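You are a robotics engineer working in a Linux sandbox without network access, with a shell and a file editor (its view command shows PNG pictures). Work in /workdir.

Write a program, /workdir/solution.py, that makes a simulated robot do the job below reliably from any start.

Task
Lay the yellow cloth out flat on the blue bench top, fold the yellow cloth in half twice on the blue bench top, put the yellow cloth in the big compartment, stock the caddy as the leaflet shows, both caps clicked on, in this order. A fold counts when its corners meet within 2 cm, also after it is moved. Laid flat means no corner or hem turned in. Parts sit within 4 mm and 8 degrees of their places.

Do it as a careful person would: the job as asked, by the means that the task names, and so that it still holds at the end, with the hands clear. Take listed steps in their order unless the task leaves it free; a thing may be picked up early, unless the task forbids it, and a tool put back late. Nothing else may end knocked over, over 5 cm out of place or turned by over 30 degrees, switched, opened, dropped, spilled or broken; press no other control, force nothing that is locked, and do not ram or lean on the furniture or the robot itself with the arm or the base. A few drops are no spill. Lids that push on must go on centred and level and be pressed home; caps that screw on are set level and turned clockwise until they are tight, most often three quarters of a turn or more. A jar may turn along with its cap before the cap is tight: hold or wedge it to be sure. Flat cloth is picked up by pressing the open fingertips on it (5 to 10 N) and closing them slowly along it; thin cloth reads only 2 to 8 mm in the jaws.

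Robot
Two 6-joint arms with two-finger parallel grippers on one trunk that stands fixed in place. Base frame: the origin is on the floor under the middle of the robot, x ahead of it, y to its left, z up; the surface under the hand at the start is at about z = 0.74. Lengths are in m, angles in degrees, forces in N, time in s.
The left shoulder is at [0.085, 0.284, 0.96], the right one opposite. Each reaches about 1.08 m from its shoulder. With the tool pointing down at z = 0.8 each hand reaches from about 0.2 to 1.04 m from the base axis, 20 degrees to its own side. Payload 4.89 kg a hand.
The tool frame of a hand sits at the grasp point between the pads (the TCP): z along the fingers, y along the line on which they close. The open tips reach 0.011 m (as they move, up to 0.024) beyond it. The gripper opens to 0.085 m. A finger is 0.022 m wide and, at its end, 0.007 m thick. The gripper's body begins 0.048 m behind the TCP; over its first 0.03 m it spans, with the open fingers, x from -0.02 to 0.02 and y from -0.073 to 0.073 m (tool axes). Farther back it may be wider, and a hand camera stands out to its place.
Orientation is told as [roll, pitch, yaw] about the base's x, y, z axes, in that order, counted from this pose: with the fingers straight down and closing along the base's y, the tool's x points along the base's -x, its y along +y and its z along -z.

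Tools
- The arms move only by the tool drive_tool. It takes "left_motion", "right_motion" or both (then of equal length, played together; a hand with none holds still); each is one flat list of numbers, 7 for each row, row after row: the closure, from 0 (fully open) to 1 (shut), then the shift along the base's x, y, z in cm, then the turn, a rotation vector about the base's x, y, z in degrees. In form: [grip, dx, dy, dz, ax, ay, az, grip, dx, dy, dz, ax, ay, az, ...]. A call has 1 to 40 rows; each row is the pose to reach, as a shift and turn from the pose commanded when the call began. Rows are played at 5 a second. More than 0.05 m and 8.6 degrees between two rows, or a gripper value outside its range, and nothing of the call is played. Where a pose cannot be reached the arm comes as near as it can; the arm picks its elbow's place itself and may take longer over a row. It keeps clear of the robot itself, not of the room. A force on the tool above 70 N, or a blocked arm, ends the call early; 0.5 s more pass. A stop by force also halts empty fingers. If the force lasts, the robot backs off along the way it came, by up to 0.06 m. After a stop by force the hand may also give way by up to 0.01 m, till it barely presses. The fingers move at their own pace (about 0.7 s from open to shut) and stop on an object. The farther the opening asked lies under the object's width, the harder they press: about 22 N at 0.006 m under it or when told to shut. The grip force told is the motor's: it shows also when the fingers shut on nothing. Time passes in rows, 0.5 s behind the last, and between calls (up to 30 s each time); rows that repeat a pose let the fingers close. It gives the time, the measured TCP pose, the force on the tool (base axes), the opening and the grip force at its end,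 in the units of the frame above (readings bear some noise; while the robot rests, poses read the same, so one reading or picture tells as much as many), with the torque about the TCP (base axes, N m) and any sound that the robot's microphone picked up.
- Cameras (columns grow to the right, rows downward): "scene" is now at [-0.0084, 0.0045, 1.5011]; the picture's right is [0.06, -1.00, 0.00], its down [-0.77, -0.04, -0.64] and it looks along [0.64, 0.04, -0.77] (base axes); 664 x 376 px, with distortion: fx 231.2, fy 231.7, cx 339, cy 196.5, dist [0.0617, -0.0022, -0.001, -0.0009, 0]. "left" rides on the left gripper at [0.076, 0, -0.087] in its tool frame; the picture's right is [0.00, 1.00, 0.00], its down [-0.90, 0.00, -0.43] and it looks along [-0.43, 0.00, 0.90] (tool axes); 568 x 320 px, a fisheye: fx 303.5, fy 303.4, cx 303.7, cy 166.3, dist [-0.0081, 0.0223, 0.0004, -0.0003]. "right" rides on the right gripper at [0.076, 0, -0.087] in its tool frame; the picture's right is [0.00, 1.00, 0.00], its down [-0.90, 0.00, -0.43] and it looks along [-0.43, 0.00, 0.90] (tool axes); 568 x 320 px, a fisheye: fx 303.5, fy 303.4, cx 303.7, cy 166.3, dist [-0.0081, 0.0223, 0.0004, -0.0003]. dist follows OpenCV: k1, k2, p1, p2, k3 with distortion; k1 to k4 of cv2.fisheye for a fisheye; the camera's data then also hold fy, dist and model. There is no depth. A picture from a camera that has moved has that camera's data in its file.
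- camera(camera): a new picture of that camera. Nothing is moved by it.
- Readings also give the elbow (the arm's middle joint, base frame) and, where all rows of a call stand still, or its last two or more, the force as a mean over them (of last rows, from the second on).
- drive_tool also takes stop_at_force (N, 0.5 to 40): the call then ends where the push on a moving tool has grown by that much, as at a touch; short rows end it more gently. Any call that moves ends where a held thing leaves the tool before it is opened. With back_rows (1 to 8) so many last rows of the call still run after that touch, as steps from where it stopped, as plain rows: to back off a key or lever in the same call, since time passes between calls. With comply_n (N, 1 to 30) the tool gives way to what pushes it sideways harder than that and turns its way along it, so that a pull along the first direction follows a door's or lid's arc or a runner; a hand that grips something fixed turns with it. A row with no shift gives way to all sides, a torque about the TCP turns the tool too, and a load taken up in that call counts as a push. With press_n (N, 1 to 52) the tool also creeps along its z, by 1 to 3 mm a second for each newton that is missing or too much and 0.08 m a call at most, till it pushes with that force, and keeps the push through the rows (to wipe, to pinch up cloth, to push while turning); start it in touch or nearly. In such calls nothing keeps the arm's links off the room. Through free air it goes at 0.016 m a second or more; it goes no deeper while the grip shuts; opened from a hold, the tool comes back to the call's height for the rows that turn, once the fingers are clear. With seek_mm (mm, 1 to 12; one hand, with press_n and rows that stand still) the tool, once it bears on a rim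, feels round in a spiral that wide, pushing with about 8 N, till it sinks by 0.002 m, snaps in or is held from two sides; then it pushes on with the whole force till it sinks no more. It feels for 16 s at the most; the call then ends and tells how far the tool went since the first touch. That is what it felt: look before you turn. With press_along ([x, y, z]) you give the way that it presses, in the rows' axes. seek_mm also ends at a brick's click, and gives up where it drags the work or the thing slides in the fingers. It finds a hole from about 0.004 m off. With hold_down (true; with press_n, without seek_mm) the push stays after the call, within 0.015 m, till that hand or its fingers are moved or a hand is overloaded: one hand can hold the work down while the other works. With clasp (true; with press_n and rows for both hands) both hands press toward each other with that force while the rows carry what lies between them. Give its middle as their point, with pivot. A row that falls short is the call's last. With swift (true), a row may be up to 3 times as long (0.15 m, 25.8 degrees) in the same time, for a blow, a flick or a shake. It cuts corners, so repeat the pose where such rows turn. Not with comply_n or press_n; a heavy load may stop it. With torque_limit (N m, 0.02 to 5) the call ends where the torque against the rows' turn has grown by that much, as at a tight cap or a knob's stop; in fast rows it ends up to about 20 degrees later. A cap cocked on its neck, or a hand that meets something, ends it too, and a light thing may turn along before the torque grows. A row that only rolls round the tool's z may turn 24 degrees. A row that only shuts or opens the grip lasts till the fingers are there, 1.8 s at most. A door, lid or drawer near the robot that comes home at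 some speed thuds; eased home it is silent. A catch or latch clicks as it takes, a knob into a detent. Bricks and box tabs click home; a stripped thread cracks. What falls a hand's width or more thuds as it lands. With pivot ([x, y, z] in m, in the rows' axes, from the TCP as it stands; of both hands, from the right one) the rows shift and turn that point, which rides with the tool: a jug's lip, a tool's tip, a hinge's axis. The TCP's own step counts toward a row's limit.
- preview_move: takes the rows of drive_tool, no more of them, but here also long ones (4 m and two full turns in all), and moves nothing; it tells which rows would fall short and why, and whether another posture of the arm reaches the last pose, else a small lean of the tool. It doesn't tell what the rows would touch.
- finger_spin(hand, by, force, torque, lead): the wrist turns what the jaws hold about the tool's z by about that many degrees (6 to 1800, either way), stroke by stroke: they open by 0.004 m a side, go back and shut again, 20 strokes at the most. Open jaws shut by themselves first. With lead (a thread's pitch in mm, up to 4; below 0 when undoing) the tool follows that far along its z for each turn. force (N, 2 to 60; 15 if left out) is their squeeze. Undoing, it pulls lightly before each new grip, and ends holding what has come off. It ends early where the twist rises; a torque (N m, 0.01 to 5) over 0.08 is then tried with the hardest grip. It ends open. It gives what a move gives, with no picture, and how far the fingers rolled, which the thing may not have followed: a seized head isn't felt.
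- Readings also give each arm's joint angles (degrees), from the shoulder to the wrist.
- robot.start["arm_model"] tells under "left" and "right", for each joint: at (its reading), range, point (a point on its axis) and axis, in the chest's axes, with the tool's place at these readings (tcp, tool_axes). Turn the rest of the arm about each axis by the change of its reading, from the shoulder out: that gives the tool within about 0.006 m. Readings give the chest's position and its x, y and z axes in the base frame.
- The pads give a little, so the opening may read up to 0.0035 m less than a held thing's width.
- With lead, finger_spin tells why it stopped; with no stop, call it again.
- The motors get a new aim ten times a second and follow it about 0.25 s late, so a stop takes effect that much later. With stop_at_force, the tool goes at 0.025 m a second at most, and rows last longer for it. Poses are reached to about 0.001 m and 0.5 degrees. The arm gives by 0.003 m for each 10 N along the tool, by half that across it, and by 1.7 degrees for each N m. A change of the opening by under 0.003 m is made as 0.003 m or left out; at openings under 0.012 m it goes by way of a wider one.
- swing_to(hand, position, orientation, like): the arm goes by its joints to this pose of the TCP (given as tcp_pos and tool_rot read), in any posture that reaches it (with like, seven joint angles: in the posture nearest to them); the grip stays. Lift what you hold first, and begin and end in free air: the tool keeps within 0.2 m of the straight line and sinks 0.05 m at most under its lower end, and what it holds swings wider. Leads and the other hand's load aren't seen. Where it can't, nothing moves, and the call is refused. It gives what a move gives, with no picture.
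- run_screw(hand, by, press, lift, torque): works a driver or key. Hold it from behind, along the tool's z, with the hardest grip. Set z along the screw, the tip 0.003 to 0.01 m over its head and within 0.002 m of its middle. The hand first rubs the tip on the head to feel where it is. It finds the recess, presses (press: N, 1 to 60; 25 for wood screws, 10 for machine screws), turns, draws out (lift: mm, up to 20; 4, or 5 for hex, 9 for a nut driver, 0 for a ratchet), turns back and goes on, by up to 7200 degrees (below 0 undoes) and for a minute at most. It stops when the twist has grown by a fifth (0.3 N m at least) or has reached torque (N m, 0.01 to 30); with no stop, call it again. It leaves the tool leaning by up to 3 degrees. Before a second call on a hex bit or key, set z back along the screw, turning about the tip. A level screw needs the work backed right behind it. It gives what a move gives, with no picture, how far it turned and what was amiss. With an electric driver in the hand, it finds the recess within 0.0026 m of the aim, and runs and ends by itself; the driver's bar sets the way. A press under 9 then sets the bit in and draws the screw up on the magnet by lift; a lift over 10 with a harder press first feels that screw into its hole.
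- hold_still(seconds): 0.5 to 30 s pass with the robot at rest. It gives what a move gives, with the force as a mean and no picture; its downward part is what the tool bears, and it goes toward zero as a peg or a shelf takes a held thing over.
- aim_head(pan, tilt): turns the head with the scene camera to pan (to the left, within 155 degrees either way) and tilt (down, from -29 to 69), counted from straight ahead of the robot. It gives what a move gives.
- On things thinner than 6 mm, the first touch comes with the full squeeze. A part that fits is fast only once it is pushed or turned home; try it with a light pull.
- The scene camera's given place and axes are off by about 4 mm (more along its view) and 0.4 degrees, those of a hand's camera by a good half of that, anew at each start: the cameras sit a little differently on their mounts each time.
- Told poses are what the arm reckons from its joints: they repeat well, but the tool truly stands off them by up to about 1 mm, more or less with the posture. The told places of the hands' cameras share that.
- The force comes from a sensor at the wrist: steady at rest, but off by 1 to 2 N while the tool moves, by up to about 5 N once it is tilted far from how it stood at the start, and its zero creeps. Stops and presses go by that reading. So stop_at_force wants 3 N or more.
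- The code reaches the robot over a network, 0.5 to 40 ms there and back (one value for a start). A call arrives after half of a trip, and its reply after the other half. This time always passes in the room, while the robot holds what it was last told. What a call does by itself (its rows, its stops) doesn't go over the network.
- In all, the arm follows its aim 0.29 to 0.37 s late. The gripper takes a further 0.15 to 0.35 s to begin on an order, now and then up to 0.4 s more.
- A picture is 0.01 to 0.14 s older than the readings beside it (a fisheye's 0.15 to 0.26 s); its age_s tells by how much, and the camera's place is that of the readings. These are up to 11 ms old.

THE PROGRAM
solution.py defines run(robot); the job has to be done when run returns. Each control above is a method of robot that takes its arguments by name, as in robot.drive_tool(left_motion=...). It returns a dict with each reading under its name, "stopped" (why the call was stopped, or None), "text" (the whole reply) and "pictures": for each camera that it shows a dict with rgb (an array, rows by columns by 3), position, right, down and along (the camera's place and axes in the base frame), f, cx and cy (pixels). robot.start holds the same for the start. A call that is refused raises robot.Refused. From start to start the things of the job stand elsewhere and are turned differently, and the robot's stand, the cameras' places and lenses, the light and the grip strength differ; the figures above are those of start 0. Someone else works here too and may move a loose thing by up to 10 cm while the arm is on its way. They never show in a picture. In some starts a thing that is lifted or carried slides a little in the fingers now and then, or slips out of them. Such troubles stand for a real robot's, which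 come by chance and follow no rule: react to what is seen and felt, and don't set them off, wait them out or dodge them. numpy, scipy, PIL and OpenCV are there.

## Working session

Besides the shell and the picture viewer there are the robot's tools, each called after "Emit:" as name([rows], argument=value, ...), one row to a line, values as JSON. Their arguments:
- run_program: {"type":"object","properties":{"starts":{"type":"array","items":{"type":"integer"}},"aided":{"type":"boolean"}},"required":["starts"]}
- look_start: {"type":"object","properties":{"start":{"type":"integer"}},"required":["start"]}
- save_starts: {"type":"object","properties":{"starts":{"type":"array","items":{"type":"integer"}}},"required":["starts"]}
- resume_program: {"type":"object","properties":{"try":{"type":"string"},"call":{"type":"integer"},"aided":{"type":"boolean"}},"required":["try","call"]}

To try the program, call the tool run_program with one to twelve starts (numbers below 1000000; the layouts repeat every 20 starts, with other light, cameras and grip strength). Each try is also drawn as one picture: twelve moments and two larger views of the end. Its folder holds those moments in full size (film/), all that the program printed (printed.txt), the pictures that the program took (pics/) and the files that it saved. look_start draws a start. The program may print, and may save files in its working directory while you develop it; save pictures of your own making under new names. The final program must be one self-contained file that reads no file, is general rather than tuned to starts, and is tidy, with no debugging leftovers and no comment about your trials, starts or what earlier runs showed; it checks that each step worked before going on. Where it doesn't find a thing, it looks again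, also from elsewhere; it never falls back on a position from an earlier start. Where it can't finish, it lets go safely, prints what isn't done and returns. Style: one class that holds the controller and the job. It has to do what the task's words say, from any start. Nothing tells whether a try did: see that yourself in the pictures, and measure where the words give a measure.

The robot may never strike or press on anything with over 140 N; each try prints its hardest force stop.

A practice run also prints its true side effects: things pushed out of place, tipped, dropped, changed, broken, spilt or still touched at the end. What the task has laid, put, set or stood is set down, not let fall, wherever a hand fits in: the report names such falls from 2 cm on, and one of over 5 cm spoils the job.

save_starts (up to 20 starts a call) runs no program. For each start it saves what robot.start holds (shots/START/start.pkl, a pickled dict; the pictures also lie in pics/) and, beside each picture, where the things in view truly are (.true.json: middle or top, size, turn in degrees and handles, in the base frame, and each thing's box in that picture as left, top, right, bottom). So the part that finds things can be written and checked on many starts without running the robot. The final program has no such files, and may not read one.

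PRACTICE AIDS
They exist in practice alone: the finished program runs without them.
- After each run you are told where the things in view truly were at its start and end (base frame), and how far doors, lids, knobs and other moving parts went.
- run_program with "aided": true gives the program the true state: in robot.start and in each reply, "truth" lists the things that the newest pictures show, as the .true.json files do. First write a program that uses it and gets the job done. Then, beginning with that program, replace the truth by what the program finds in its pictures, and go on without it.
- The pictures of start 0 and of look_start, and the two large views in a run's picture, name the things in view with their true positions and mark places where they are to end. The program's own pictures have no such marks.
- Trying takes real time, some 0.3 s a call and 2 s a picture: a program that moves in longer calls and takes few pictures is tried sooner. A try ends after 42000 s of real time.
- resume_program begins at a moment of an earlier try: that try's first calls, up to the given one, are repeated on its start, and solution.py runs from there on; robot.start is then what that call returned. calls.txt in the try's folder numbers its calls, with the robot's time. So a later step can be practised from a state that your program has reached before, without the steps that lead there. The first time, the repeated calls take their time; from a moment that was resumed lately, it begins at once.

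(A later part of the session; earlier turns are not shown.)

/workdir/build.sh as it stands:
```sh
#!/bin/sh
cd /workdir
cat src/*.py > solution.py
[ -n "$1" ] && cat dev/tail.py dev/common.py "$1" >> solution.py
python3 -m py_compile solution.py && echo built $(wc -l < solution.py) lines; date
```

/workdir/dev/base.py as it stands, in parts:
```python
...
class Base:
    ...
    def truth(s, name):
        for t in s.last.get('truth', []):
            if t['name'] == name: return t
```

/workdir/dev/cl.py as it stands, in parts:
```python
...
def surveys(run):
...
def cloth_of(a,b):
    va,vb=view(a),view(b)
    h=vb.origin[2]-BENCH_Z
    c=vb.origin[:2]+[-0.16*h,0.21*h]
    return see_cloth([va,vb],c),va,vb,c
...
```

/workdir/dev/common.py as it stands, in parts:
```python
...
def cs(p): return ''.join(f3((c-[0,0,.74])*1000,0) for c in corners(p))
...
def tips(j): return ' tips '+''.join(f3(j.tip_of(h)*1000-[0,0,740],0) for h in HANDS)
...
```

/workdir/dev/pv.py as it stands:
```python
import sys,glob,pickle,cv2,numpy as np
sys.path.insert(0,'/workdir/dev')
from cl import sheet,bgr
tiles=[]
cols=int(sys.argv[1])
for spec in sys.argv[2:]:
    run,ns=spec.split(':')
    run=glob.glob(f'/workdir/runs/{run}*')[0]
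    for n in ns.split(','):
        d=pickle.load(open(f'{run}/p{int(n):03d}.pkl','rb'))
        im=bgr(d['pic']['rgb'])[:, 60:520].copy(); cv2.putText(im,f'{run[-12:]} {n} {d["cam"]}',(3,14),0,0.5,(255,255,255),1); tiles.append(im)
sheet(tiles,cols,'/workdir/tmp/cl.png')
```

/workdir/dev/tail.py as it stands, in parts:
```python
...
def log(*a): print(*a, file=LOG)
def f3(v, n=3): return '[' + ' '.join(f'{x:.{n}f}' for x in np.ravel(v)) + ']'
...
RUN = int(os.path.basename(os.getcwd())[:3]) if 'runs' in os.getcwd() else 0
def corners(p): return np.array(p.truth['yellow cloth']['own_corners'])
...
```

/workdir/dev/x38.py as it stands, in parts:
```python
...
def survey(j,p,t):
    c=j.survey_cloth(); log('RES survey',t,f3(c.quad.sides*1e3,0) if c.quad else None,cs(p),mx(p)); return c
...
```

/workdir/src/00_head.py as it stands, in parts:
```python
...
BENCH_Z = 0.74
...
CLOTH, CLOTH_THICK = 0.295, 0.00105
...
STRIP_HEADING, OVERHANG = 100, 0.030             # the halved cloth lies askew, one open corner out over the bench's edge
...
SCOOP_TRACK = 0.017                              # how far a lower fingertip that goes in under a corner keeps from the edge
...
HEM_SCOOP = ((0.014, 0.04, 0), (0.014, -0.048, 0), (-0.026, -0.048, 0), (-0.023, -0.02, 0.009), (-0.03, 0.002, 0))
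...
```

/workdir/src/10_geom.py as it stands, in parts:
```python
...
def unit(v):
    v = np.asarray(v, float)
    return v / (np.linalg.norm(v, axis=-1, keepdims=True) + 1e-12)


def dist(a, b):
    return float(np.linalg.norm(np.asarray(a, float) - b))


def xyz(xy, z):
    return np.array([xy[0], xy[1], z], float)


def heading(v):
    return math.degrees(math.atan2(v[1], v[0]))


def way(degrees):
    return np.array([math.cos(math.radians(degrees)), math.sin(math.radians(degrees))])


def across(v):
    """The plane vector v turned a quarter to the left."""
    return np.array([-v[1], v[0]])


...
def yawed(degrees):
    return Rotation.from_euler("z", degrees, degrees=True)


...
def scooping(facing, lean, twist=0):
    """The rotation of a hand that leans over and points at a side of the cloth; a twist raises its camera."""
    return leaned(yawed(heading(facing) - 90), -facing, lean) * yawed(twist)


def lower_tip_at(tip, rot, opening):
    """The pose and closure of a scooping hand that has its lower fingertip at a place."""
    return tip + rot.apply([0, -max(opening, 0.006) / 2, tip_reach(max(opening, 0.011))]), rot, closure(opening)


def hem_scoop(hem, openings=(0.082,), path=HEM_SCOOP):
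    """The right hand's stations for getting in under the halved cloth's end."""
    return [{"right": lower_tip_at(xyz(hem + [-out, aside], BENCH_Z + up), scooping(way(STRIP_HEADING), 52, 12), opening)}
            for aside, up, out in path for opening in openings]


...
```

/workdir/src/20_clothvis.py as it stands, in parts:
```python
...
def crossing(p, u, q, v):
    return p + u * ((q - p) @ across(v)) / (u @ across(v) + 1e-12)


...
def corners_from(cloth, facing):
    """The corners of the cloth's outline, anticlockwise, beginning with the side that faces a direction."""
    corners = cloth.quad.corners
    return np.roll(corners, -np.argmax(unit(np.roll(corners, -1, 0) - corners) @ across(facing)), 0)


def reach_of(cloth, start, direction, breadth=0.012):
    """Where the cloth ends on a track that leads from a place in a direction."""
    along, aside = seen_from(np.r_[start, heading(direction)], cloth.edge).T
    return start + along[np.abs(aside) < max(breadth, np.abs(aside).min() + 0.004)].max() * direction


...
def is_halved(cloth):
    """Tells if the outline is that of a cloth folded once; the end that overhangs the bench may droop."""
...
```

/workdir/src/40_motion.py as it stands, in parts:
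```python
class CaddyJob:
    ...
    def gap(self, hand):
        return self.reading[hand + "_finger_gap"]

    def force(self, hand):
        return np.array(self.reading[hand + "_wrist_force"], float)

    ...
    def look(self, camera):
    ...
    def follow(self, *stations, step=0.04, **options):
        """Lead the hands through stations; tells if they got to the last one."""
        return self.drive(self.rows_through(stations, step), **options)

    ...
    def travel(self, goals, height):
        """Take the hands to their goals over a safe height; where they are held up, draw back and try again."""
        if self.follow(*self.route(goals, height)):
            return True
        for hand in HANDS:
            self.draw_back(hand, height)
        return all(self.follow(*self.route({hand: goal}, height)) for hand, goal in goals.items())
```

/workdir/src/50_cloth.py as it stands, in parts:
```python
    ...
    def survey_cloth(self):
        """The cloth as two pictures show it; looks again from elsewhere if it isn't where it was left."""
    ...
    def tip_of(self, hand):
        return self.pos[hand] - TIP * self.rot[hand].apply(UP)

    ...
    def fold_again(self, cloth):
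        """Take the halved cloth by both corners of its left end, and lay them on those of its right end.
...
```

View /workdir/tmp/cl.png

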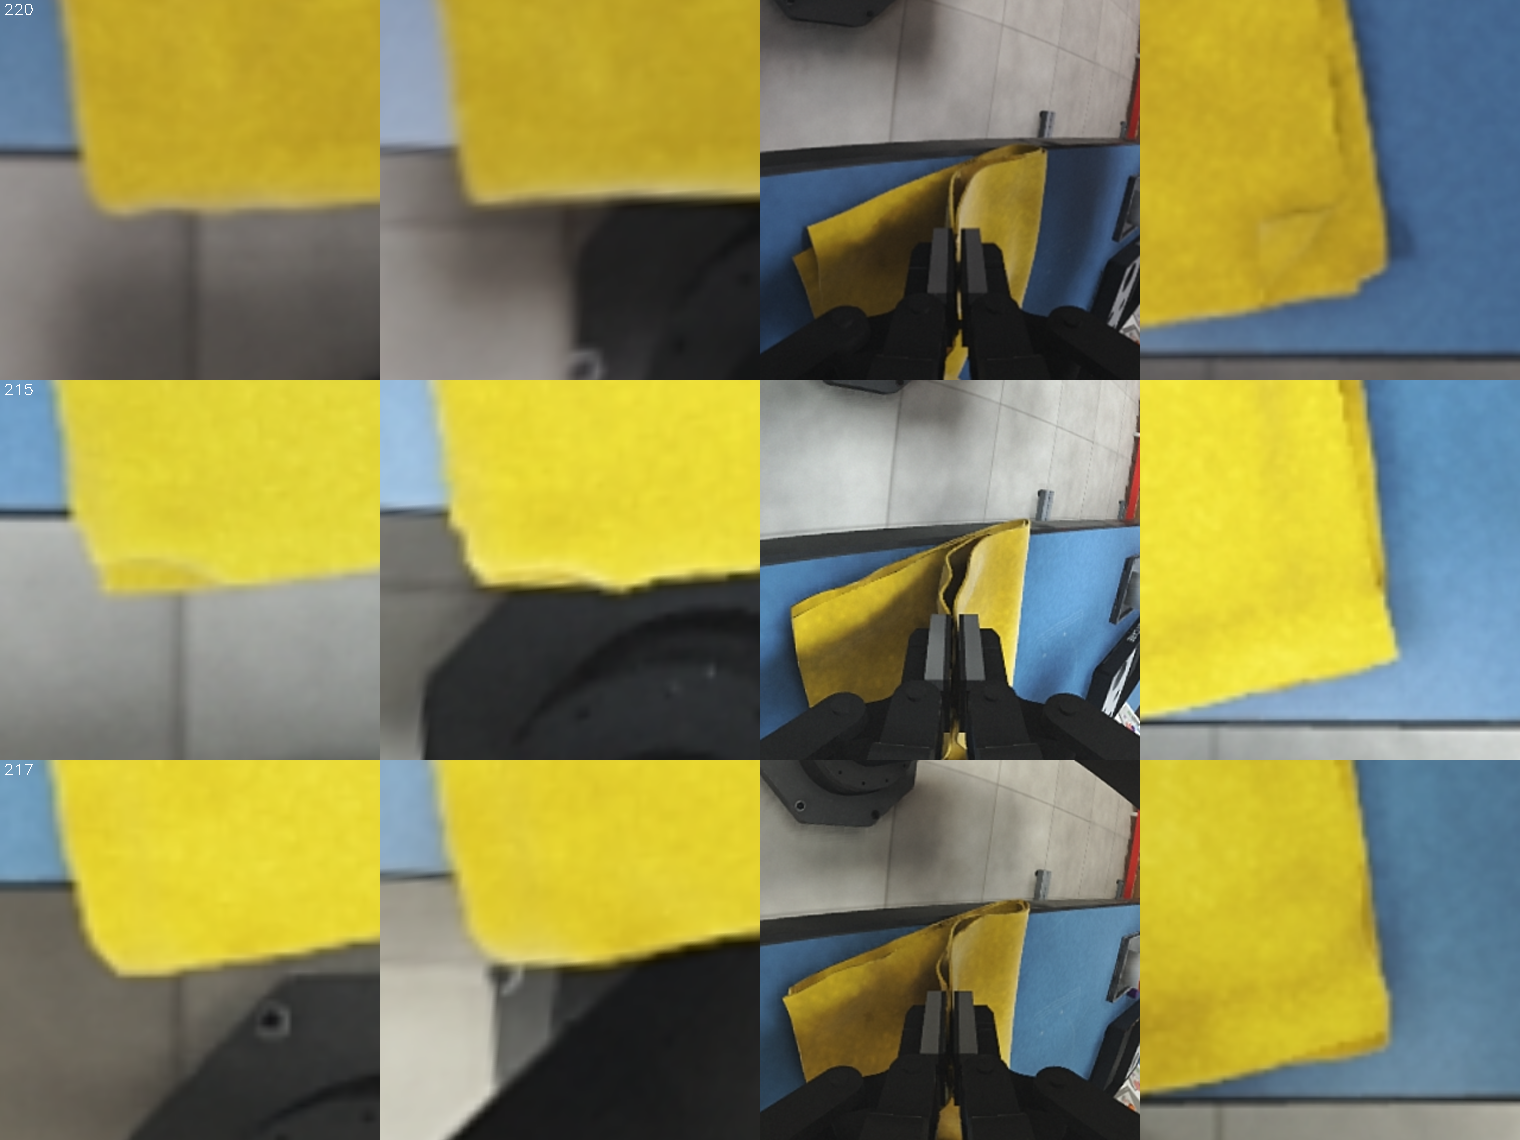

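```bash
cd /workdir/dev; cat > e42.py <<'E'
from cl import *
import re
EDGE={1:.28,10:.28,17:.28,3:.28,11:.33,12:.33,16:.33,19:.33,4:.33,6:.33,0:.38,13:.38,14:.38,18:.38,7:.38,8:.38,9:.38,15:.43,2:.43,5:.43}
for run in sorted(os.path.basename(d) for d in glob.glob('/workdir/runs/082_*')):
    S=surveys(run); e=EDGE[int(run[-3:])%20]; prev=None; out=[]
    C=[cloth_of(a,b)[0] for a,b in S]
    print(run[-3:],' '.join('%.2f'%c.spread if c else '-' for c in C))
    for k,cl in enumerate(C):
        if cl and k and is_halved(cl) and C[k-1].spread>.9:
            fl,nl,nr,fr=corners_from(cl,way(90))
            outward=unit(fl+CLOTH/2*unit(nl-fl)-nr); near=across(outward)
            q=C[k-1].quad; K=corners_from(C[k-1],way(90)); order=[np.argmin(np.linalg.norm(q.corners-x,axis=1)) for x in K]
            seen=reach_of(cl,fl-0.012*outward,near,.006)
            print('    nominal over %.0f seen %.0f'%(1e3*(e-(fl+CLOTH/2*near)[0]),1e3*(e-seen[0])),'right width %.0f'%(1e3*dist(nr,fr)),'heading %.0f'%heading(outward),'wavy %.1f'%(1e3*cl.quad.wavy),
              '| flat blunt FL NL NR FR',np.round(q.blunt[order]*1e3,1),'sides',np.round(q.sides[order]*1e3))
E
python e42.py
```

```text
212 0.24 0.51 0.92 1.00 1.01 0.51 0.26 0.29
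    nominal over 33 seen 18 right width 149 heading 100 wavy 7.4 | flat blunt FL NL NR FR [1.1 4.4 2.1 1.3] sides [292. 296. 298. 296.]
213 0.21 0.38 0.66 0.85 0.97 1.00 0.51 0.26 0.28
    nominal over 35 seen 32 right width 145 heading 101 wavy 2.4 | flat blunt FL NL NR FR [1.4 3.2 6.1 1.3] sides [295. 292. 293. 297.]
214 0.17 0.82 1.01 0.51 0.26 0.28
    nominal over 35 seen 28 right width 147 heading 101 wavy 4.0 | flat blunt FL NL NR FR [3.5 3.3 1.4 3.4] sides [298. 298. 293. 292.]
215 0.23 0.30 0.28 0.42 0.60 0.90 0.96 0.98 0.98 0.93 0.91 0.97 1.00 0.51 0.26 0.28
    nominal over 30 seen 24 right width 148 heading 100 wavy 3.1 | flat blunt FL NL NR FR [1.4 8.1 4.4 9.2] sides [296. 292. 297. 296.]
216 0.21 0.91 1.00 1.00 1.02 0.52 0.27 0.28
    nominal over 36 seen 33 right width 149 heading 100 wavy 3.6 | flat blunt FL NL NR FR [1.6 4.2 4.1 1. ] sides [299. 293. 298. 298.]
217 0.24 0.37 0.71 0.72 0.86 0.89 0.90 0.89 0.85 0.87 0.99 0.51 0.26 0.28
    nominal over 35 seen 27 right width 147 heading 100 wavy 3.9 | flat blunt FL NL NR FR [1.5 3.3 0.6 5.4] sides [290. 293. 294. 295.]
218 0.19 0.38 0.80 0.92 0.97 0.51 0.27 0.29
    nominal over 32 seen 28 right width 147 heading 100 wavy 3.7 | flat blunt FL NL NR FR [4.2 1.3 1.7 0.4] sides [290. 291. 288. 287.]
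219 0.26 0.80 0.99 1.00 0.51 0.26 0.28
    nominal over 34 seen 24 right width 150 heading 100 wavy 6.7 | flat blunt FL NL NR FR [1.7 2.8 3.5 1.3] sides [294. 294. 295. 294.]
220 0.18 0.23 0.23 0.49 0.82 0.95 1.00 0.50 0.26 0.28
    nominal over 31 seen 15 right width 151 heading 100 wavy 7.7 | flat blunt FL NL NR FR [2.  4.7 3.9 1.2] sides [297. 294. 294. 292.]
221 0.20 0.31 0.37 0.79 0.97 0.97 0.98 0.50 0.26 0.28
    nominal over 36 seen 27 right width 148 heading 101 wavy 8.6 | flat blunt FL NL NR FR [3.2 0.4 2.  0.9] sides [289. 291. 290. 293.]
222 0.20 0.45 0.92 1.00 0.50 0.26 0.28
    nominal over 32 seen 25 right width 150 heading 100 wavy 3.6 | flat blunt FL NL NR FR [1.1 2.7 2.9 3.3] sides [293. 289. 297. 297.]
223 0.18 0.43 0.73 0.93 0.98 0.49 0.25 0.27
    nominal over 37 seen 27 right width 148 heading 101 wavy 7.7 | flat blunt FL NL NR FR [2.8 4.1 4.3 0.3] sides [292. 290. 290. 291.]
```

```bash
cd /workdir; ls runs/082_start217/film; awk '{d=$2-p; p=$2; printf "%s:%s%.1f ", $1, substr($4,1,1), d} END{print ""}' runs/082_start217/calls.txt | fold -w 220; python dev/cl.py 082_start217 | cut -c1-100
```

```text
00_0s.png
01_29s.png
02_54s.png
03_96s.png
04_146s.png
05_211s.png
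06_267s.png
07_377s.png
08_525s.png
09_692s.png
10_771s.png
11_875s.png
1:d3.7 2:c0.0 3:c0.1 4:d3.6 5:c0.0 6:d2.0 7:c0.1 8:d1.9 9:c0.0 10:d3.9 11:c0.1 12:d5.9 13:c0.0 14:d3.9 15:c0.0 16:d3.9 17:c0.0 18:d2.6 19:c0.0 20:d2.6 21:c0.0 22:d2.6 23:c0.0 24:d5.0 25:d6.7 26:c0.0 27:d3.1 28:c0.1 29:d2
.4 30:c0.1 31:d5.0 32:c0.0 33:d2.5 34:c0.1 35:d4.4 36:d1.8 37:d4.2 38:d1.7 39:p0.1 40:d6.0 41:d1.1 42:d1.3 43:d7.0 44:d1.3 45:d5.1 46:d7.4 47:d0.9 48:d0.9 49:d6.3 50:d1.9 51:d1.6 52:d6.3 53:c0.0 54:d1.9 55:c0.1 56:p0.2 5
7:d4.7 58:d1.0 59:d1.3 60:d2.8 61:d0.5 62:d0.9 63:d3.1 64:d5.2 65:d0.9 66:p0.0 67:d1.9 68:d7.8 69:d1.5 70:d1.7 71:d3.9 72:c0.0 73:d2.5 74:c0.0 75:p0.2 76:d5.3 77:d1.1 78:d1.2 79:d7.1 80:d1.3 81:d5.0 82:d1.8 83:d0.8 84:d1
.0 85:d6.3 86:d2.1 87:d1.7 88:d5.1 89:c0.0 90:d2.5 91:c0.0 92:p0.2 93:d5.3 94:d1.0 95:d1.3 96:d2.5 97:d1.3 98:d5.0 99:d1.5 100:d0.9 101:p0.0 102:d1.9 103:d7.5 104:d1.9 105:d1.6 106:d2.1 107:d2.3 108:d1.4 109:d6.3 110:c0.
1 111:d2.5 112:c0.0 113:p0.2 114:d4.0 115:d1.1 116:d1.3 117:d2.5 118:d1.2 119:d4.5 120:d1.9 121:d1.0 122:d0.9 123:d5.6 124:d3.0 125:d1.6 126:d2.1 127:d2.3 128:d1.5 129:d3.8 130:c0.1 131:d1.9 132:c0.0 133:p0.2 134:d4.0 13
5:d1.1 136:d1.3 137:d2.1 138:d1.2 139:d3.7 140:d1.6 141:d0.9 142:p0.0 143:d1.9 144:d7.5 145:d1.5 146:d1.6 147:d2.1 148:d2.3 149:d1.5 150:d3.8 151:c0.1 152:d2.5 153:c0.0 154:p0.2 155:d4.6 156:d1.1 157:d1.3 158:d2.1 159:d1
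.2 160:d4.9 161:d1.4 162:d0.9 163:d0.9 164:d5.7 165:d2.9 166:d1.7 167:d2.0 168:d2.3 169:d1.5 170:d6.3 171:c0.0 172:d2.5 173:c0.0 174:p0.2 175:d4.1 176:d1.0 177:d1.3 178:d2.1 179:d1.3 180:d5.0 181:d1.9 182:d0.9 183:d0.9 1
84:d5.6 185:d2.2 186:d1.6 187:d2.1 188:d2.3 189:d1.3 190:d6.2 191:c0.1 192:d2.5 193:c0.0 194:p0.2 195:d4.1 196:d1.2 197:d1.3 198:d2.0 199:d1.3 200:d5.1 201:d1.6 202:d0.9 203:d0.8 204:d5.7 205:d3.0 206:d1.7 207:d2.0 208:d
2.3 209:d1.5 210:d6.2 211:c0.1 212:d2.5 213:c0.0 214:p0.2 215:d4.1 216:d1.1 217:d1.3 218:d2.2 219:d1.3 220:d5.1 221:d2.0 222:d0.8 223:d0.9 224:d5.7 225:d2.1 226:d1.7 227:d2.1 228:d2.2 229:d1.5 230:d6.3 231:c0.0 232:d2.5 
233:c0.1 234:d4.2 235:d1.1 236:d1.3 237:c0.0 238:c0.0 239:d6.3 240:d1.3 241:d2.7 242:p0.0 243:d1.9 244:d6.5 245:d1.4 246:d1.9 247:d3.9 248:c0.0 249:d2.5 250:c0.0 251:d6.2 252:d5.3 253:d8.1 254:d2.5 255:d2.0 256:d3.5 257:
d1.1 258:d1.3 259:d7.6 260:d2.0 261:d5.8 262:c0.1 263:c0.0 264:d1.7 265:d1.5 266:d2.0 267:d6.3 268:c0.1 269:d1.9 270:c0.0 271:d7.2 272:p0.0 273:d1.9 274:d2.7 275:d6.2 276:c0.1 277:d8.7 278:d3.2 279:d1.9 280:d1.9 281:d4.8
 282:d8.7 283:d8.1 284:d1.5 285:d1.6 286:d5.1 287:c0.0 288:d1.9 289:c0.1 290:d5.0 291:d3.0 292:c0.1 293:d1.9 294:c0.1 295:d3.7 296:c0.0 297:d2.6 298:c0.0 299:d2.5 300:c0.1 301:d2.5 302:c0.0 303:d4.8 304:c0.0 305:d4.7 306
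:c0.1 307:d2.2 308:d1.3 309:d3.5 310:c0.1 311:d3.4 312:d3.7 313:d1.3 314:d2.1 315:c0.0 316:d3.2 317:c0.0 318:d3.8 319:c0.0 320:d1.6 321:d1.2 322:d3.6 323:c0.0 324:d2.4 325:d3.8 326:d1.3 327:d1.9 328:c0.0 329:d3.1 330:c0.
0 331:d2.2 332:c0.0 333:d2.2 334:d1.3 335:d4.1 336:c0.0 337:d1.8 338:d3.8 339:d1.3 340:d1.2 341:c0.1 342:d1.8 343:d1.4 344:d1.9 345:d1.9 346:d1.9 347:d1.2 348:d2.7 349:c0.0 350:d3.2 351:c0.1 352:d2.2 353:d1.2 354:d3.5 35
5:c0.1 356:d2.4 357:d1.9 358:d1.1 359:d1.6 360:d1.1 361:d3.6 362:d1.3 363:d1.5 364:c0.0 365:d3.4 366:c0.0 367:d3.8 368:c0.0 369:d2.2 370:d1.3 371:d3.6 372:c0.0 373:d2.5 374:d3.8 375:d1.2 376:d1.7 377:c0.0 378:d3.2 379:c0
.1 380:d1.9 381:c0.1 382:d2.3 383:d1.2 384:d3.5 385:c0.0 386:d2.0 387:d2.4 388:d1.5 389:d1.3 390:c0.0 391:d1.8 392:d1.5 393:d1.9 394:d1.8 395:d1.3 396:d4.1 397:c0.0 398:d2.2 399:c0.0 400:d2.2 401:d1.3 402:d4.1 403:c0.1 4
04:d2.5 405:d3.9 406:d1.3 407:d1.3 408:c0.0 409:d4.1 
217 #0 call 34 t 62 sp 0.239 sides [160. 126. 109. 285.] blunt [28.5  0.1 17.4 16.7] wavy 26.1
217 #1 call 55 t 123 sp 0.371 
217 #2 call 74 t 163 sp 0.713 sides [265. 221. 273. 230.] blunt [2.4 8.  0.6 3.4] wavy 7.6
217 #3 call 91 t 206 sp 0.718 sides [282. 248. 274. 197.] blunt [5.3 6.2 5.1 6.9] wavy 3.9
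217 #4 call 112 t 252 sp 0.860 sides [294. 247. 290. 262.] blunt [4.4 6.  0.9 2. ] wavy 4.1
217 #5 call 132 t 293 sp 0.894 sides [294. 259. 291. 269.] blunt [5.2 0.6 1.3 1.2] wavy 2.7
217 #6 call 153 t 334 sp 0.897 sides [292. 262. 295. 266.] blunt [5.5 1.8 1.7 0.1] wavy 3.3
217 #7 call 173 t 377 sp 0.895 sides [293. 258. 294. 267.] blunt [0.9 0.4 0.5 0.4] wavy 1.4
217 #8 call 193 t 420 sp 0.847 sides [297. 252. 288. 248.] blunt [3.  3.6 3.1 1.3] wavy 2.3
217 #9 call 213 t 463 sp 0.870 sides [244. 297. 266. 291.] blunt [0.6 1.5 2.3 3.4] wavy 2.7
217 #10 call 233 t 506 sp 0.993 sides [294. 295. 290. 293.] blunt [0.6 5.4 1.5 3.3] wavy 3.1
217 #11 call 250 t 541 sp 0.508 sides [297. 147. 295. 149.] blunt [14.2  3.3  1.1  0.8] wavy 3.9
217 #12 call 270 t 600 sp 0.261 sides [150. 147. 151. 152.] blunt [2.1 2.7 4.8 1.5] wavy 2.4
217 #13 call 289 t 666 sp 0.280 sides [155. 159. 151. 156.] blunt [3.6 5.4 1.7 3.5] wavy 1.7
```

View /workdir/tmp/cl.png

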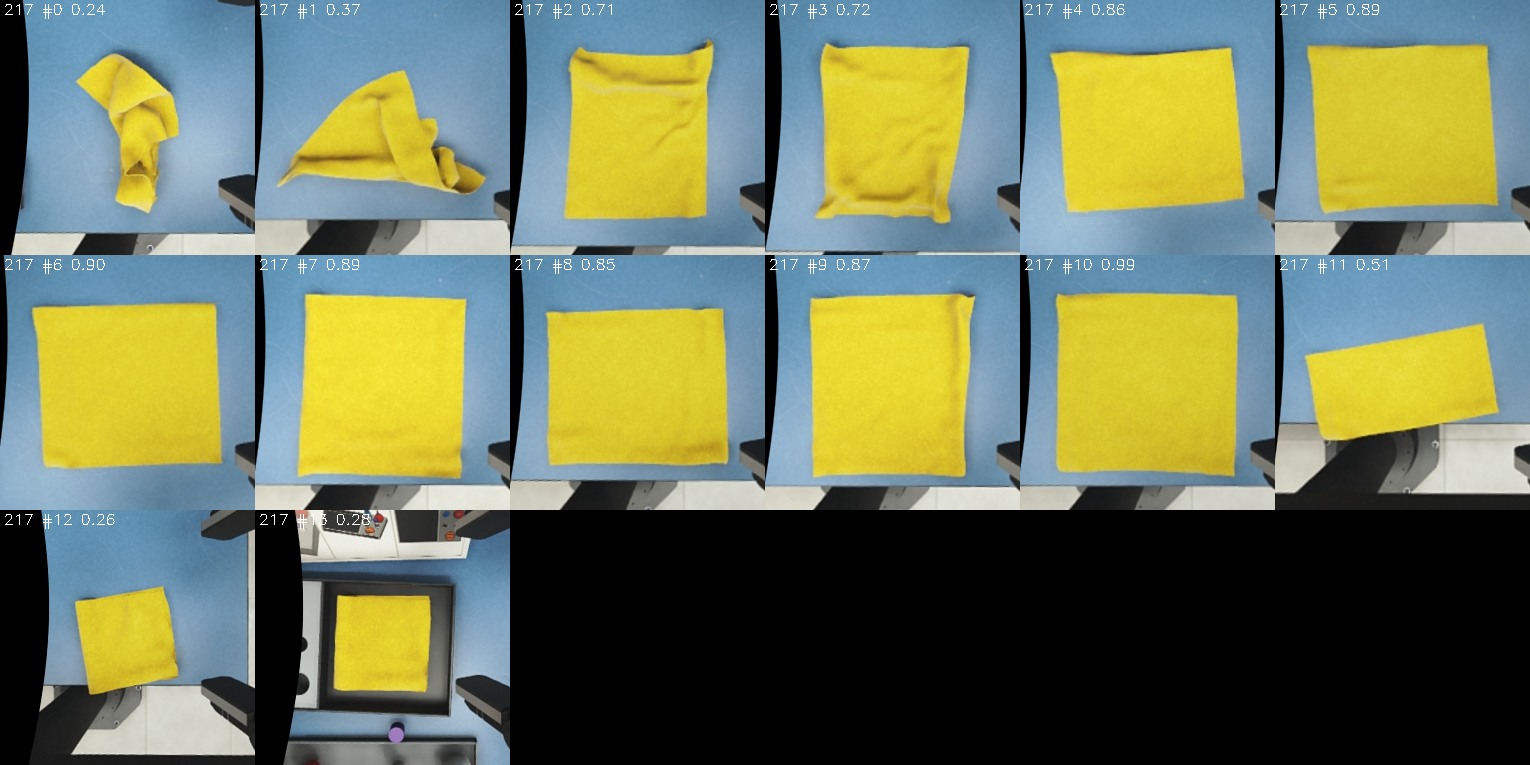

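```bash
cd /workdir; grep -n "STOP" runs/06[245]_*/log.txt | grep -v "feel_edge\|pull_taut\|lower_in\|changed by as much" | cut -c1-420 | head -20; grep -B8 -A4 "STOP.*force on the tool \(rose\|is\|was\|exceed\)" runs/062_start137/log.txt | cut -c1-300 | head -40
```

```text
runs/062_start137/log.txt:220:#166 t369.5 view_cloth<survey_cloth L[0.6864 -0.2079 1.1084][5 -22 -58] F[4.9 -5.6 -4.9] T[0.44 -0.18 0.53] g59.6/0 R[0.5747 -0.0817 0.9586][0 26 -90] F[0.4 -1.4 -0.8] T[0.06 0.01 -0.01] g84.8/0 STOP stopped in row 2 (left hand): the arm was blocked (arm near the other arm); the commanded  left hand out of reach, approached as far as the arm can: row 2 (row 2: the arm would meet the othe
runs/062_start137/log.txt:223:#169 t372.1 draw_back<view_cloth L[0.6828 -0.1946 1.1060][6 -18 -53] F[-0.5 0.0 -0.5] T[-0.05 -0.10 0.01] g85.2/1 STOP stopped in row 3 (left hand): the force on the tool passed its limit at 89 N (the readings the right wrist leant on something, up to 66 N:  hardest press of base, trunk or arm so far: 63 N stops so far: 2, the hardest at 89 N stopped in row 3 (left hand): the force on th
runs/062_start139/log.txt:190:#142 t342.0 take_by_fold<stow L[0.3090 -0.1901 0.7873][-46 -1 11] F[-0.1 -0.3 0.8] T[0.11 -0.10 -0.03] g44.9/0 STOP stopped in row 23 (left hand): the arm was blocked (forearm on something outside); the com right_still pressing with: 6 the left forearm leant on something, up to 101 N:  hardest press of base, trunk or arm so far: 99 N stops so far: 1 stopped in row 23 (left hand): the arm
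runs/062_start139/log.txt:209:#156 t379.7 take_by_fold<stow L[0.3097 -0.1888 0.7871][-45 -1 10] F[-0.4 -0.2 0.9] T[0.11 -0.14 0.01] g44.9/0 STOP stopped in row 23 (left hand): the arm was blocked (forearm on something outside); the com right_still pressing with: 6 the left forearm leant on something, up to 73 N:  hardest press of base, trunk or arm so far: 99 N stops so far: 2 stopped in row 23 (left hand): the arm w
runs/062_start139/log.txt:228:#170 t417.2 take_by_fold<stow L[0.3100 -0.1883 0.7880][-46 -0 10] F[-1.0 -0.1 0.9] T[0.10 -0.20 0.07] g44.9/0 STOP stopped in row 23 (left hand): the arm was blocked (forearm on something outside); the com right_still pressing with: 6 the left forearm leant on something, up to 72 N:  hardest press of base, trunk or arm so far: 99 N stops so far: 3 stopped in row 23 (left hand): the arm w
runs/062_start139/log.txt:247:#184 t454.8 take_by_fold<stow L[0.3096 -0.1880 0.7863][-45 -0 10] F[-0.3 -0.3 0.9] T[0.12 -0.14 -0.01] g44.9/0 STOP stopped in row 23 (left hand): the arm was blocked (forearm on something outside); the com right_still pressing with: 6 the left forearm leant on something, up to 73 N:  hardest press of base, trunk or arm so far: 99 N stops so far: 4 stopped in row 23 (left hand): the arm 
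runs/064_start167/log.txt:362:#275 t618.9 let_go<shake_out L[0.5634 -0.3022 0.7947][-54 -6 44] F[3.1 0.8 -0.8] T[-0.26 0.11 -0.35] g2.0/32 STOP stopped in row 14 (left hand): the arm was blocked (forearm on something outside); the com the left forearm leant on something, up to 45 N:  hardest press of base, trunk or arm so far: 32 N stops so far: 1 stopped in row 14 (left hand): the arm was blocked (forearm on somethi
runs/064_start167/log.txt:363:#276 t619.8 let_go<shake_out L[0.5654 -0.3041 0.7985][-55 -6 44] F[3.0 0.6 -1.0] T[-0.26 0.09 -0.35] g2.0/32 STOP stopped in row 1 (left hand): the arm was blocked (forearm on something outside); the comm the left forearm leant on something, up to 69 N:  hardest press of base, trunk or arm so far: 66 N stops so far: 2 stopped in row 1 (left hand): the arm was blocked (forearm on somethin
runs/064_start167/log.txt:364:#277 t620.8 let_go<shake_out L[0.5670 -0.3053 0.8018][-56 -6 44] F[2.8 0.6 -1.2] T[-0.28 0.06 -0.33] g2.0/32 STOP stopped in row 2 (left hand): the arm was blocked (forearm on something outside); the comm the left forearm leant on something, up to 73 N:  hardest press of base, trunk or arm so far: 71 N stops so far: 3 stopped in row 2 (left hand): the arm was blocked (forearm on somethin
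runs/064_start169/log.txt:258:#195 t443.2 pinch<lay_flat L[0.6823 -0.2525 0.7677][0 -27 -126] F[1.9 -1.8 5.8] T[0.11 0.10 -0.04] g8.0/26 R[0.6127 -0.3089 0.7666][-0 -20 -10] F[0.4 1.1 2.4] T[-0.16 0.04 -0.05] g8.0/2 STOP stopped in row 7 (left hand): the held thing left the tool; the commanded pose is now the  stopped in row 7 (left hand): the held thing left the tool; the commanded pose is now the measured one
runs/065_start189/log.txt:333:#255 t596.1 let_go<shake_out L[0.5616 -0.3059 0.8440][-52 -17 34] F[-0.4 1.5 -0.2] T[-0.18 0.04 -0.08] g2.0/25 STOP stopped in row 14 (left hand): the arm was blocked (forearm on something outside); the com the left forearm leant on something, up to 36 N:  stops so far: 1 stopped in row 14 (left hand): the arm was blocked (forearm on something outside); the commanded pose is now the meas
runs/065_start189/log.txt:334:#256 t598.0 let_go<shake_out L[0.5637 -0.3090 0.8496][-53 -17 35] F[-0.5 1.2 -0.3] T[-0.17 0.03 -0.02] g2.0/25 STOP stopped in row 3 (left hand): the arm was blocked (forearm on something outside); the comm the left forearm leant on something, up to 71 N:  hardest press of base, trunk or arm so far: 67 N stops so far: 2 stopped in row 3 (left hand): the arm was blocked (forearm on someth
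runs/065_start189/log.txt:335:#257 t599.8 let_go<shake_out L[0.5636 -0.3095 0.8520][-54 -17 35] F[-0.3 0.5 -0.3] T[-0.10 0.04 -0.01] g2.0/25 STOP stopped in row 3 (left hand): the arm was blocked (forearm on something outside); the comm the left forearm leant on something, up to 71 N:  hardest press of base, trunk or arm so far: 67 N stops so far: 3 stopped in row 3 (left hand): the arm was blocked (forearm on someth
```

```bash
cd /workdir; cat > dev/x45.py <<'E'
def exp(j,p):
    for k,v in p.start.items():
        if k not in ('pictures','truth','arm_model','text'): log('RES',k,str(v)[:400])
    j.look('scene'); j.look('left'); j.look('right')
E
./build.sh dev/x45.py
```

```text
built 2016 lines
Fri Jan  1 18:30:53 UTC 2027
```

Emit:
resume_program(try="082_start217", call=62, aided=true)

```text
start 217: the program ran to its end; ended at 135 s after 3 calls; force stops 2, the hardest at 89 N; side effects: care cloth is still touched; picture: runs/083_start217/film.png
truly, at the start (base frame, m): yellow cloth middle [0.445, -0.169, 0.76], its own corners [[0.341, -0.201, 0.741], [0.446, -0.187, 0.741], [0.534, -0.067, 0.741], [0.445, -0.237, 0.741]], 24% lying open; blue bench top top [0.68, 0.27, 0.74], turned -90.0 degrees; big compartment top [0.568, 0.163, 0.748], turned 88.0 degrees; cleaning caddy middle [0.57, 0.222, 0.756], turned 88.0 degrees; spray bottle middle [0.304, 0.215, 0.79], turned -81.0 degrees; dust puffer middle [0.366, 0.289, 0.8], turned -107.0 degrees; gel pot middle [0.368, 0.054, 0.766], turned -90.0 degrees; key brush middle [0.336, 0.392, 0.781], turned -57.0 degrees; swab tube middle [0.368, 0.148, 0.783], turned -90.0 degrees; spray cap middle [0.368, 0.35, 0.756], turned -90.0 degrees; swab tube cap middle [0.427, 0.15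, 0.748], turned 130.0 degrees; caddy leaflet middle [0.8, 0.25, 0.873], turned -89.0 degrees
truly, at the end (base frame, m): yellow cloth middle [0.397, -0.247, 0.753], its own corners [[0.378, -0.391, 0.751], [0.449, -0.316, 0.743], [0.358, -0.054, 0.741], [0.523, -0.272, 0.742]], 37% lying open; cleaning caddy middle [0.57, 0.222, 0.756], turned 88.0 degrees; key brush middle [0.336, 0.392, 0.781], turned -57.0 degrees
```

```bash
cd /workdir; cat runs/083_start217/log.txt | cut -c1-420; python dev/pv.py 3 083:1,2,3
```

```text
RES stopped stopped in row 1 (right hand): the force on the tool passed its limit at 89 N (the readings are from after the stop); the commanded pose is now the measured one
RES t 134.6
RES left_tcp_pos [0.4957, -0.2598, 0.7662]
RES left_tool_rot [0.0, -0.1, -27.3]
RES left_wrist_force [-1.1, 0.4, 1.0]
RES left_ft_torque [-0.04, -0.13, 0.0]
RES left_finger_gap 0.0024
RES left_grasp_force 6.0
RES left_joint angles [47.8, 56.0, 0.0, 62.9, 119.0, 90.1, 20.5]
RES left_elbow [0.2921, 0.154, 1.1979]
RES right_tcp_pos [0.3655, -0.374, 0.7668]
RES right_tool_rot [0.1, 19.6, -83.6]
RES right_wrist_force [0.3, -0.4, 2.4]
RES right_ft_torque [0.03, 0.01, -0.01]
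RES right_finger_gap 0.0024
RES right_grasp_force 21.8
RES right_joint angles [-31.4, 6.6, 0.0, 152.5, 146.9, 74.6, 50.6]
RES right_elbow [0.105, -0.439, 1.382]
RES left joints allow a turn about the tool's z of [190.0, -150.0]
RES right joints allow a turn about the tool's z of [120.0, -220.0]
RES chest position [0.0002, -0.0001, 0.9601]
RES chest axes [[1.0, 0.0, 0.0001], [0.0, 1.0, 0.0], [-0.0001, 0.0, 1.0]]
RES head pan, tilt [-3.4, 53.6]
RES stops so far 2, the hardest at 89 N
RES stopped in row 1 (right hand) the force on the tool passed its limit at 89 N (the readings are from after the stop); the commanded pose is now the measured one
#1 camera scene 
#2 camera left 
#3 camera right 
wall 3Traceback (most recent call last):
  File "/workdir/dev/pv.py", line 12, in <module>
    sheet(tiles,cols,'/workdir/tmp/cl.png')
    ~~~~~^^^^^^^^^^^^^^^^^^^^^^^^^^^^^^^^^^
  File "/workdir/dev/cl.py", line 47, in sheet
    cv2.imwrite(name,np.vstack([np.hstack(tiles[i:i+cols]) for i in range(0,len(tiles),cols)]))
                                ~~~~~~~~~^^^^^^^^^^^^^^^^^
    return _nx.concatenate(arrs, 1, dtype=dtype, casting=casting)
           ~~~~~~~~~~~~~~~^^^^^^^^^^^^^^^^^^^^^^^^^^^^^^^^^^^^^^^
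ValueError: all the input array dimensions except for the concatenation axis must match exactly, but along dimension 0, the array at index 0 has size 376 and the array at index 1 has size 320
```

Emit:
resume_program(try="082_start217", call=60, aided=true)

```text
start 217: the program ran to its end; ended at 134 s after 3 calls; force stops 0; side effects: care cloth is still touched; picture: runs/084_start217/film.png
truly, at the start (base frame, m): yellow cloth middle [0.445, -0.169, 0.76], its own corners [[0.341, -0.201, 0.741], [0.446, -0.187, 0.741], [0.534, -0.067, 0.741], [0.445, -0.237, 0.741]], 24% lying open; blue bench top top [0.68, 0.27, 0.74], turned -90.0 degrees; big compartment top [0.568, 0.163, 0.748], turned 88.0 degrees; cleaning caddy middle [0.57, 0.222, 0.756], turned 88.0 degrees; spray bottle middle [0.304, 0.215, 0.79], turned -81.0 degrees; dust puffer middle [0.366, 0.289, 0.8], turned -107.0 degrees; gel pot middle [0.368, 0.054, 0.766], turned -90.0 degrees; key brush middle [0.336, 0.392, 0.781], turned -57.0 degrees; swab tube middle [0.368, 0.148, 0.783], turned -90.0 degrees; spray cap middle [0.368, 0.35, 0.756], turned -90.0 degrees; swab tube cap middle [0.427, 0.15, 0.748], turned 130.0 degrees; caddy leaflet middle [0.8, 0.25, 0.873], turned -89.0 degrees
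truly, at the end (base frame, m): yellow cloth middle [0.397, -0.247, 0.753], its own corners [[0.378, -0.391, 0.752], [0.449, -0.316, 0.743], [0.358, -0.054, 0.741], [0.524, -0.272, 0.741]], 37% lying open; cleaning caddy middle [0.57, 0.222, 0.756], turned 88.0 degrees; key brush middle [0.336, 0.392, 0.781], turned -57.0 degrees
```

```bash
cd /workdir; cat runs/084_start217/log.txt | cut -c1-420 | grep -v "chest\|head\|allow"; python dev/pv.py 2 084:2,3
```

```text
RES stopped stopped in row 7 (right hand): the held thing left the tool; the commanded pose is now the measured one
RES t 133.2
RES left_tcp_pos [0.4953, -0.2595, 0.7662]
RES left_tool_rot [0.0, -0.1, -27.2]
RES left_wrist_force [-0.2, 0.3, 0.8]
RES left_mean force [0.28, 0.85, 9.15]
RES left_ft_torque [-0.04, -0.03, -0.01]
RES left_finger_gap 0.0024
RES left_grasp_force 6.0
RES left_joint angles [47.8, 56.0, 0.0, 63.0, 119.0, 90.0, 20.5]
RES left_elbow [0.2911, 0.154, 1.1981]
RES right_tcp_pos [0.3652, -0.3741, 0.7667]
RES right_tool_rot [-0.1, 19.5, -83.7]
RES right_wrist_force [-0.1, 0.2, 2.1]
RES right_mean force [-0.53, -1.88, 9.59]
RES right_ft_torque [-0.06, 0.0, -0.01]
RES right_finger_gap 0.0024
RES right_grasp_force 21.4
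RES right_joint angles [-31.3, 6.6, 0.0, 152.4, 146.7, 74.7, 50.7]
RES right_elbow [0.1049, -0.439, 1.3821]
RES stopped in row 7 (right hand) the held thing left the tool; the commanded pose is now the measured one
#1 camera scene 
#2 camera left 
#3 camera right 
wall 9
```

View /workdir/tmp/cl.png

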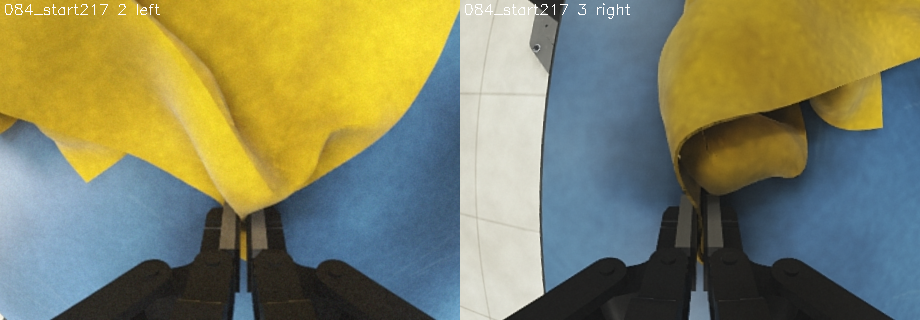

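```bash
cd /workdir
sed -n 169,173p runs/082_start220/calls.txt; cat dev/x42base.py - > dev/x46base.py <<'E'
def two(p):
    C=corners(p); C=C[np.argsort(-C[:,1])[:2]] if not hasattr(p,'idx') else C[p.idx]
    return ''.join(f3(((c-[EDGE,Y0,.74])*[-1,1,1])*1000,0) for c in C)
def prep(j,p):
    global EDGE,Y0,HEM
    p.show=False; j.obstacles=lambda: np.array([[.6,.3,.77]]); j.free[:]=True
    j.look('right'); C=corners(p); p.idx=np.sort(np.argsort(-C[:,1])[:2])
    j.cloth_at=(C[:,:2].mean(0)+[.07,0],.3); j.zone=C[:,:2].mean(0)+[.15,0]
    cloth=j.survey_cloth()
    EDGE=j.bench_edge=p.truth['blue bench top']['top'][0]-.40
    far_left, near_left, near_right, far_right = corners_from(cloth, way(90))
    outward = unit(far_left + CLOTH / 2 * unit(near_left - far_left) - near_right); near = across(outward)
    HEM = crossing(reach_of(cloth, far_left + .105 * near, outward, 0.008), near, np.array([j.bench_edge - SCOOP_TRACK, 0]), way(90)); Y0=HEM[1]
    log('RES start',f3(HEM),two(p),cs(p))
    j.travel({"left": (xyz(far_left + [0.06, 0.2], 1.0), yawed(heading(outward)+90))}, 1.0)
    return cloth
def st(aside,up,out,opening=.082,head=STRIP_HEADING,twist=12): return {'right':lower_tip_at(xyz(HEM+[-out,aside],BENCH_Z+up),scooping(way(head),52,twist),opening)}
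def trial(j,p,name,path,leave=True):
    j.travel(st(*path[0]),.83)
    j.follow(st(*path[1]),step=.015,stop_at_force=8)
    for q in path[2:]:
        j.follow(st(*q),step=.005,stop_at_force=8); log('RES',name,q,two(p),f3(j.force('right'),1))
    j.look('right')
    if leave:
        j.follow(st(-.028,-.02,.002),st(-.026,-.046,0),st(.014,-.046,0),st(.014,.04,0),step=.012); log('RES',name,'left',two(p))
E
cat dev/x46base.py - > dev/x46.py <<'E'
def exp(j,p):
    prep(j,p)
    trial(j,p,'now',HEM_SCOOP[:3]+((-.0245,-.034,.0045),)+HEM_SCOOP[3:])
E
./build.sh dev/x46.py
```

```text
169 374.6 s camera
170 377.0 s drive_tool
171 377.0 s camera
172 383.1 s drive_tool
173 388.3 s drive_tool
built 2079 lines
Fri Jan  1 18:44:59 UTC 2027
```

Emit:
resume_program(try="082_start220", call=170, aided=true)

```text
start 220: the program ran to its end; ended at 407 s after 14 calls; force stops 0; side effects: none; picture: runs/085_start220/film.png
truly, at the start (base frame, m): yellow cloth middle [0.639, -0.17, 0.762], its own corners [[0.54, -0.207, 0.741], [0.647, -0.199, 0.741], [0.723, -0.066, 0.741], [0.604, -0.197, 0.79]], 19% lying open; blue bench top top [0.78, 0.32, 0.74], turned -90.0 degrees; big compartment top [0.646, 0.291, 0.748], turned -91.0 degrees; cleaning caddy middle [0.645, 0.232, 0.756], turned -91.0 degrees; spray bottle middle [0.468, 0.353, 0.794], turned -90.0 degrees; dust puffer middle [0.468, 0.292, 0.8], turned -90.0 degrees; gel pot middle [0.468, 0.104, 0.766], turned -90.0 degrees; key brush middle [0.41, 0.153, 0.781], turned -115.0 degrees; swab tube middle [0.481, 0.238, 0.783], turned 47.0 degrees; spray cap middle [0.447, 0.406, 0.756], turned -69.0 degrees; swab tube cap middle [0.468, 0.157, 0.752], turned -90.0 degrees; stock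 tray middle [0.468, 0.25, 0.746], turned -90.0 degrees; caddy leaflet middle [0.9, 0.328, 0.873], turned -95.0 degrees
truly, at the end (base frame, m): yellow cloth middle [0.448, -0.187, 0.742], its own corners [[0.417, -0.348, 0.743], [0.376, -0.063, 0.72], [0.368, -0.052, 0.726], [0.406, -0.341, 0.741]], 51% lying open; blue bench top top [0.78, 0.32, 0.74], turned -90.0 degrees; big compartment top [0.646, 0.291, 0.748], turned -91.0 degrees; cleaning caddy middle [0.645, 0.232, 0.756], turned -91.0 degrees; spray bottle middle [0.468, 0.353, 0.794], turned -90.0 degrees; dust puffer middle [0.468, 0.292, 0.8], turned -90.0 degrees; gel pot middle [0.468, 0.104, 0.766], turned -90.0 degrees; key brush middle [0.41, 0.153, 0.781], turned -115.0 degrees; swab tube middle [0.481, 0.238, 0.783], turned 47.0 degrees; spray cap middle [0.447, 0.406, 0.756], turned -69.0 degrees; swab tube cap middle [0.468, 0.157, 0.752], turned -90.0 degrees; stock tray middle [0.468, 0.25, 0.746], turned -90.0 degrees; caddy leaflet middle [0.9, 0.328, 0.873], turned -95.0 degrees
```

```bash
cd /workdir; grep "RES\|STOP\|Trace\|Error\|wall\|camera" runs/085_start220/log.txt | cut -c1-250
```

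```text
#1 camera right prep
#3 camera right view_cloth<survey_cloth
#5 camera right view_cloth<survey_cloth
RES start [0.363 -0.044] [10 -16 -20][18 -7 -15] [417 -348 2][370 -60 -20][362 -51 -15][406 -341 1]
RES now (-0.026, -0.048, 0) [10 -16 -20][18 -7 -15] [1.4 0.5 0.1]
RES now (-0.0245, -0.034, 0.0045) [10 -16 -20][18 -7 -15] [1.4 -0.2 0.6]
RES now (-0.023, -0.02, 0.009) [12 -16 -19][20 -7 -9] [1.5 0.0 0.3]
RES now (-0.03, 0.002, 0) [1 -23 -6][11 -14 14] [1.4 -0.1 0.0]
#13 camera right trial
RES now left [4 -19 -20][12 -8 -14]
wall 34
```

```bash
cd /workdir
cat dev/x46base.py - > dev/x47base.py <<'E'
def fold_with(j,p,path,full=True):
    global HEM_SCOOP
    cloth=prep(j,p); HEM_SCOOP=path; hem_scoop.__defaults__=((0.082,),path)
    def scoop(hem):
        S=hem_scoop(hem); j.travel(S[0],.9); j.follow(S[1],step=.012,stop_at_force=8)
        for q,s in zip(path[2:],S[2:]):
            j.follow(s,step=.005,stop_at_force=8); log('RES',q,two(p),f3(j.force('right'),1))
        j.follow(*hem_scoop(hem, (0.07, 0.058, 0.046, 0.035, 0.025, 0.015, 0.015, 0, 0), HEM_SCOOP[-1:]), step=0.02)
        log('RES shut %.1f'%(1e3*j.gap('right')),two(p),'tip',f3((j.tip_of('right')-[EDGE,Y0,.74])*[-1e3,1e3,1e3],0)); j.look('right')
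        if not full: raise SystemExit
        return j.gap("right") > 1.6 * CLOTH_THICK
    j.scoop=scoop; ol=j.open_and_leave
    def leave(*a):
        log('RES held %.1f %.1f'%(1e3*j.gap('left'),1e3*j.gap('right')),cs(p),tips(j)); ol(*a)
    j.open_and_leave=leave
    j.fold_again(cloth); survey(j,p,'folded')
E
cat dev/x47base.py - > dev/x47.py <<'E'
V={86:((.014,.04,0),(.014,-.048,0),(-.028,-.048,-.002),(-.028,-.029,-.002),(-.025,-.010,.011),(-.03,.002,.005)),
   87:((.014,.04,0),(.014,-.052,0),(-.035,-.052,-.002),(-.035,-.034,-.002),(-.029,-.012,.012),(-.032,.002,.008))}
def exp(j,p): fold_with(j,p,V[RUN])
E
./build.sh dev/x47.py
```

```text
built 2095 lines
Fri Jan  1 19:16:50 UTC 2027
```

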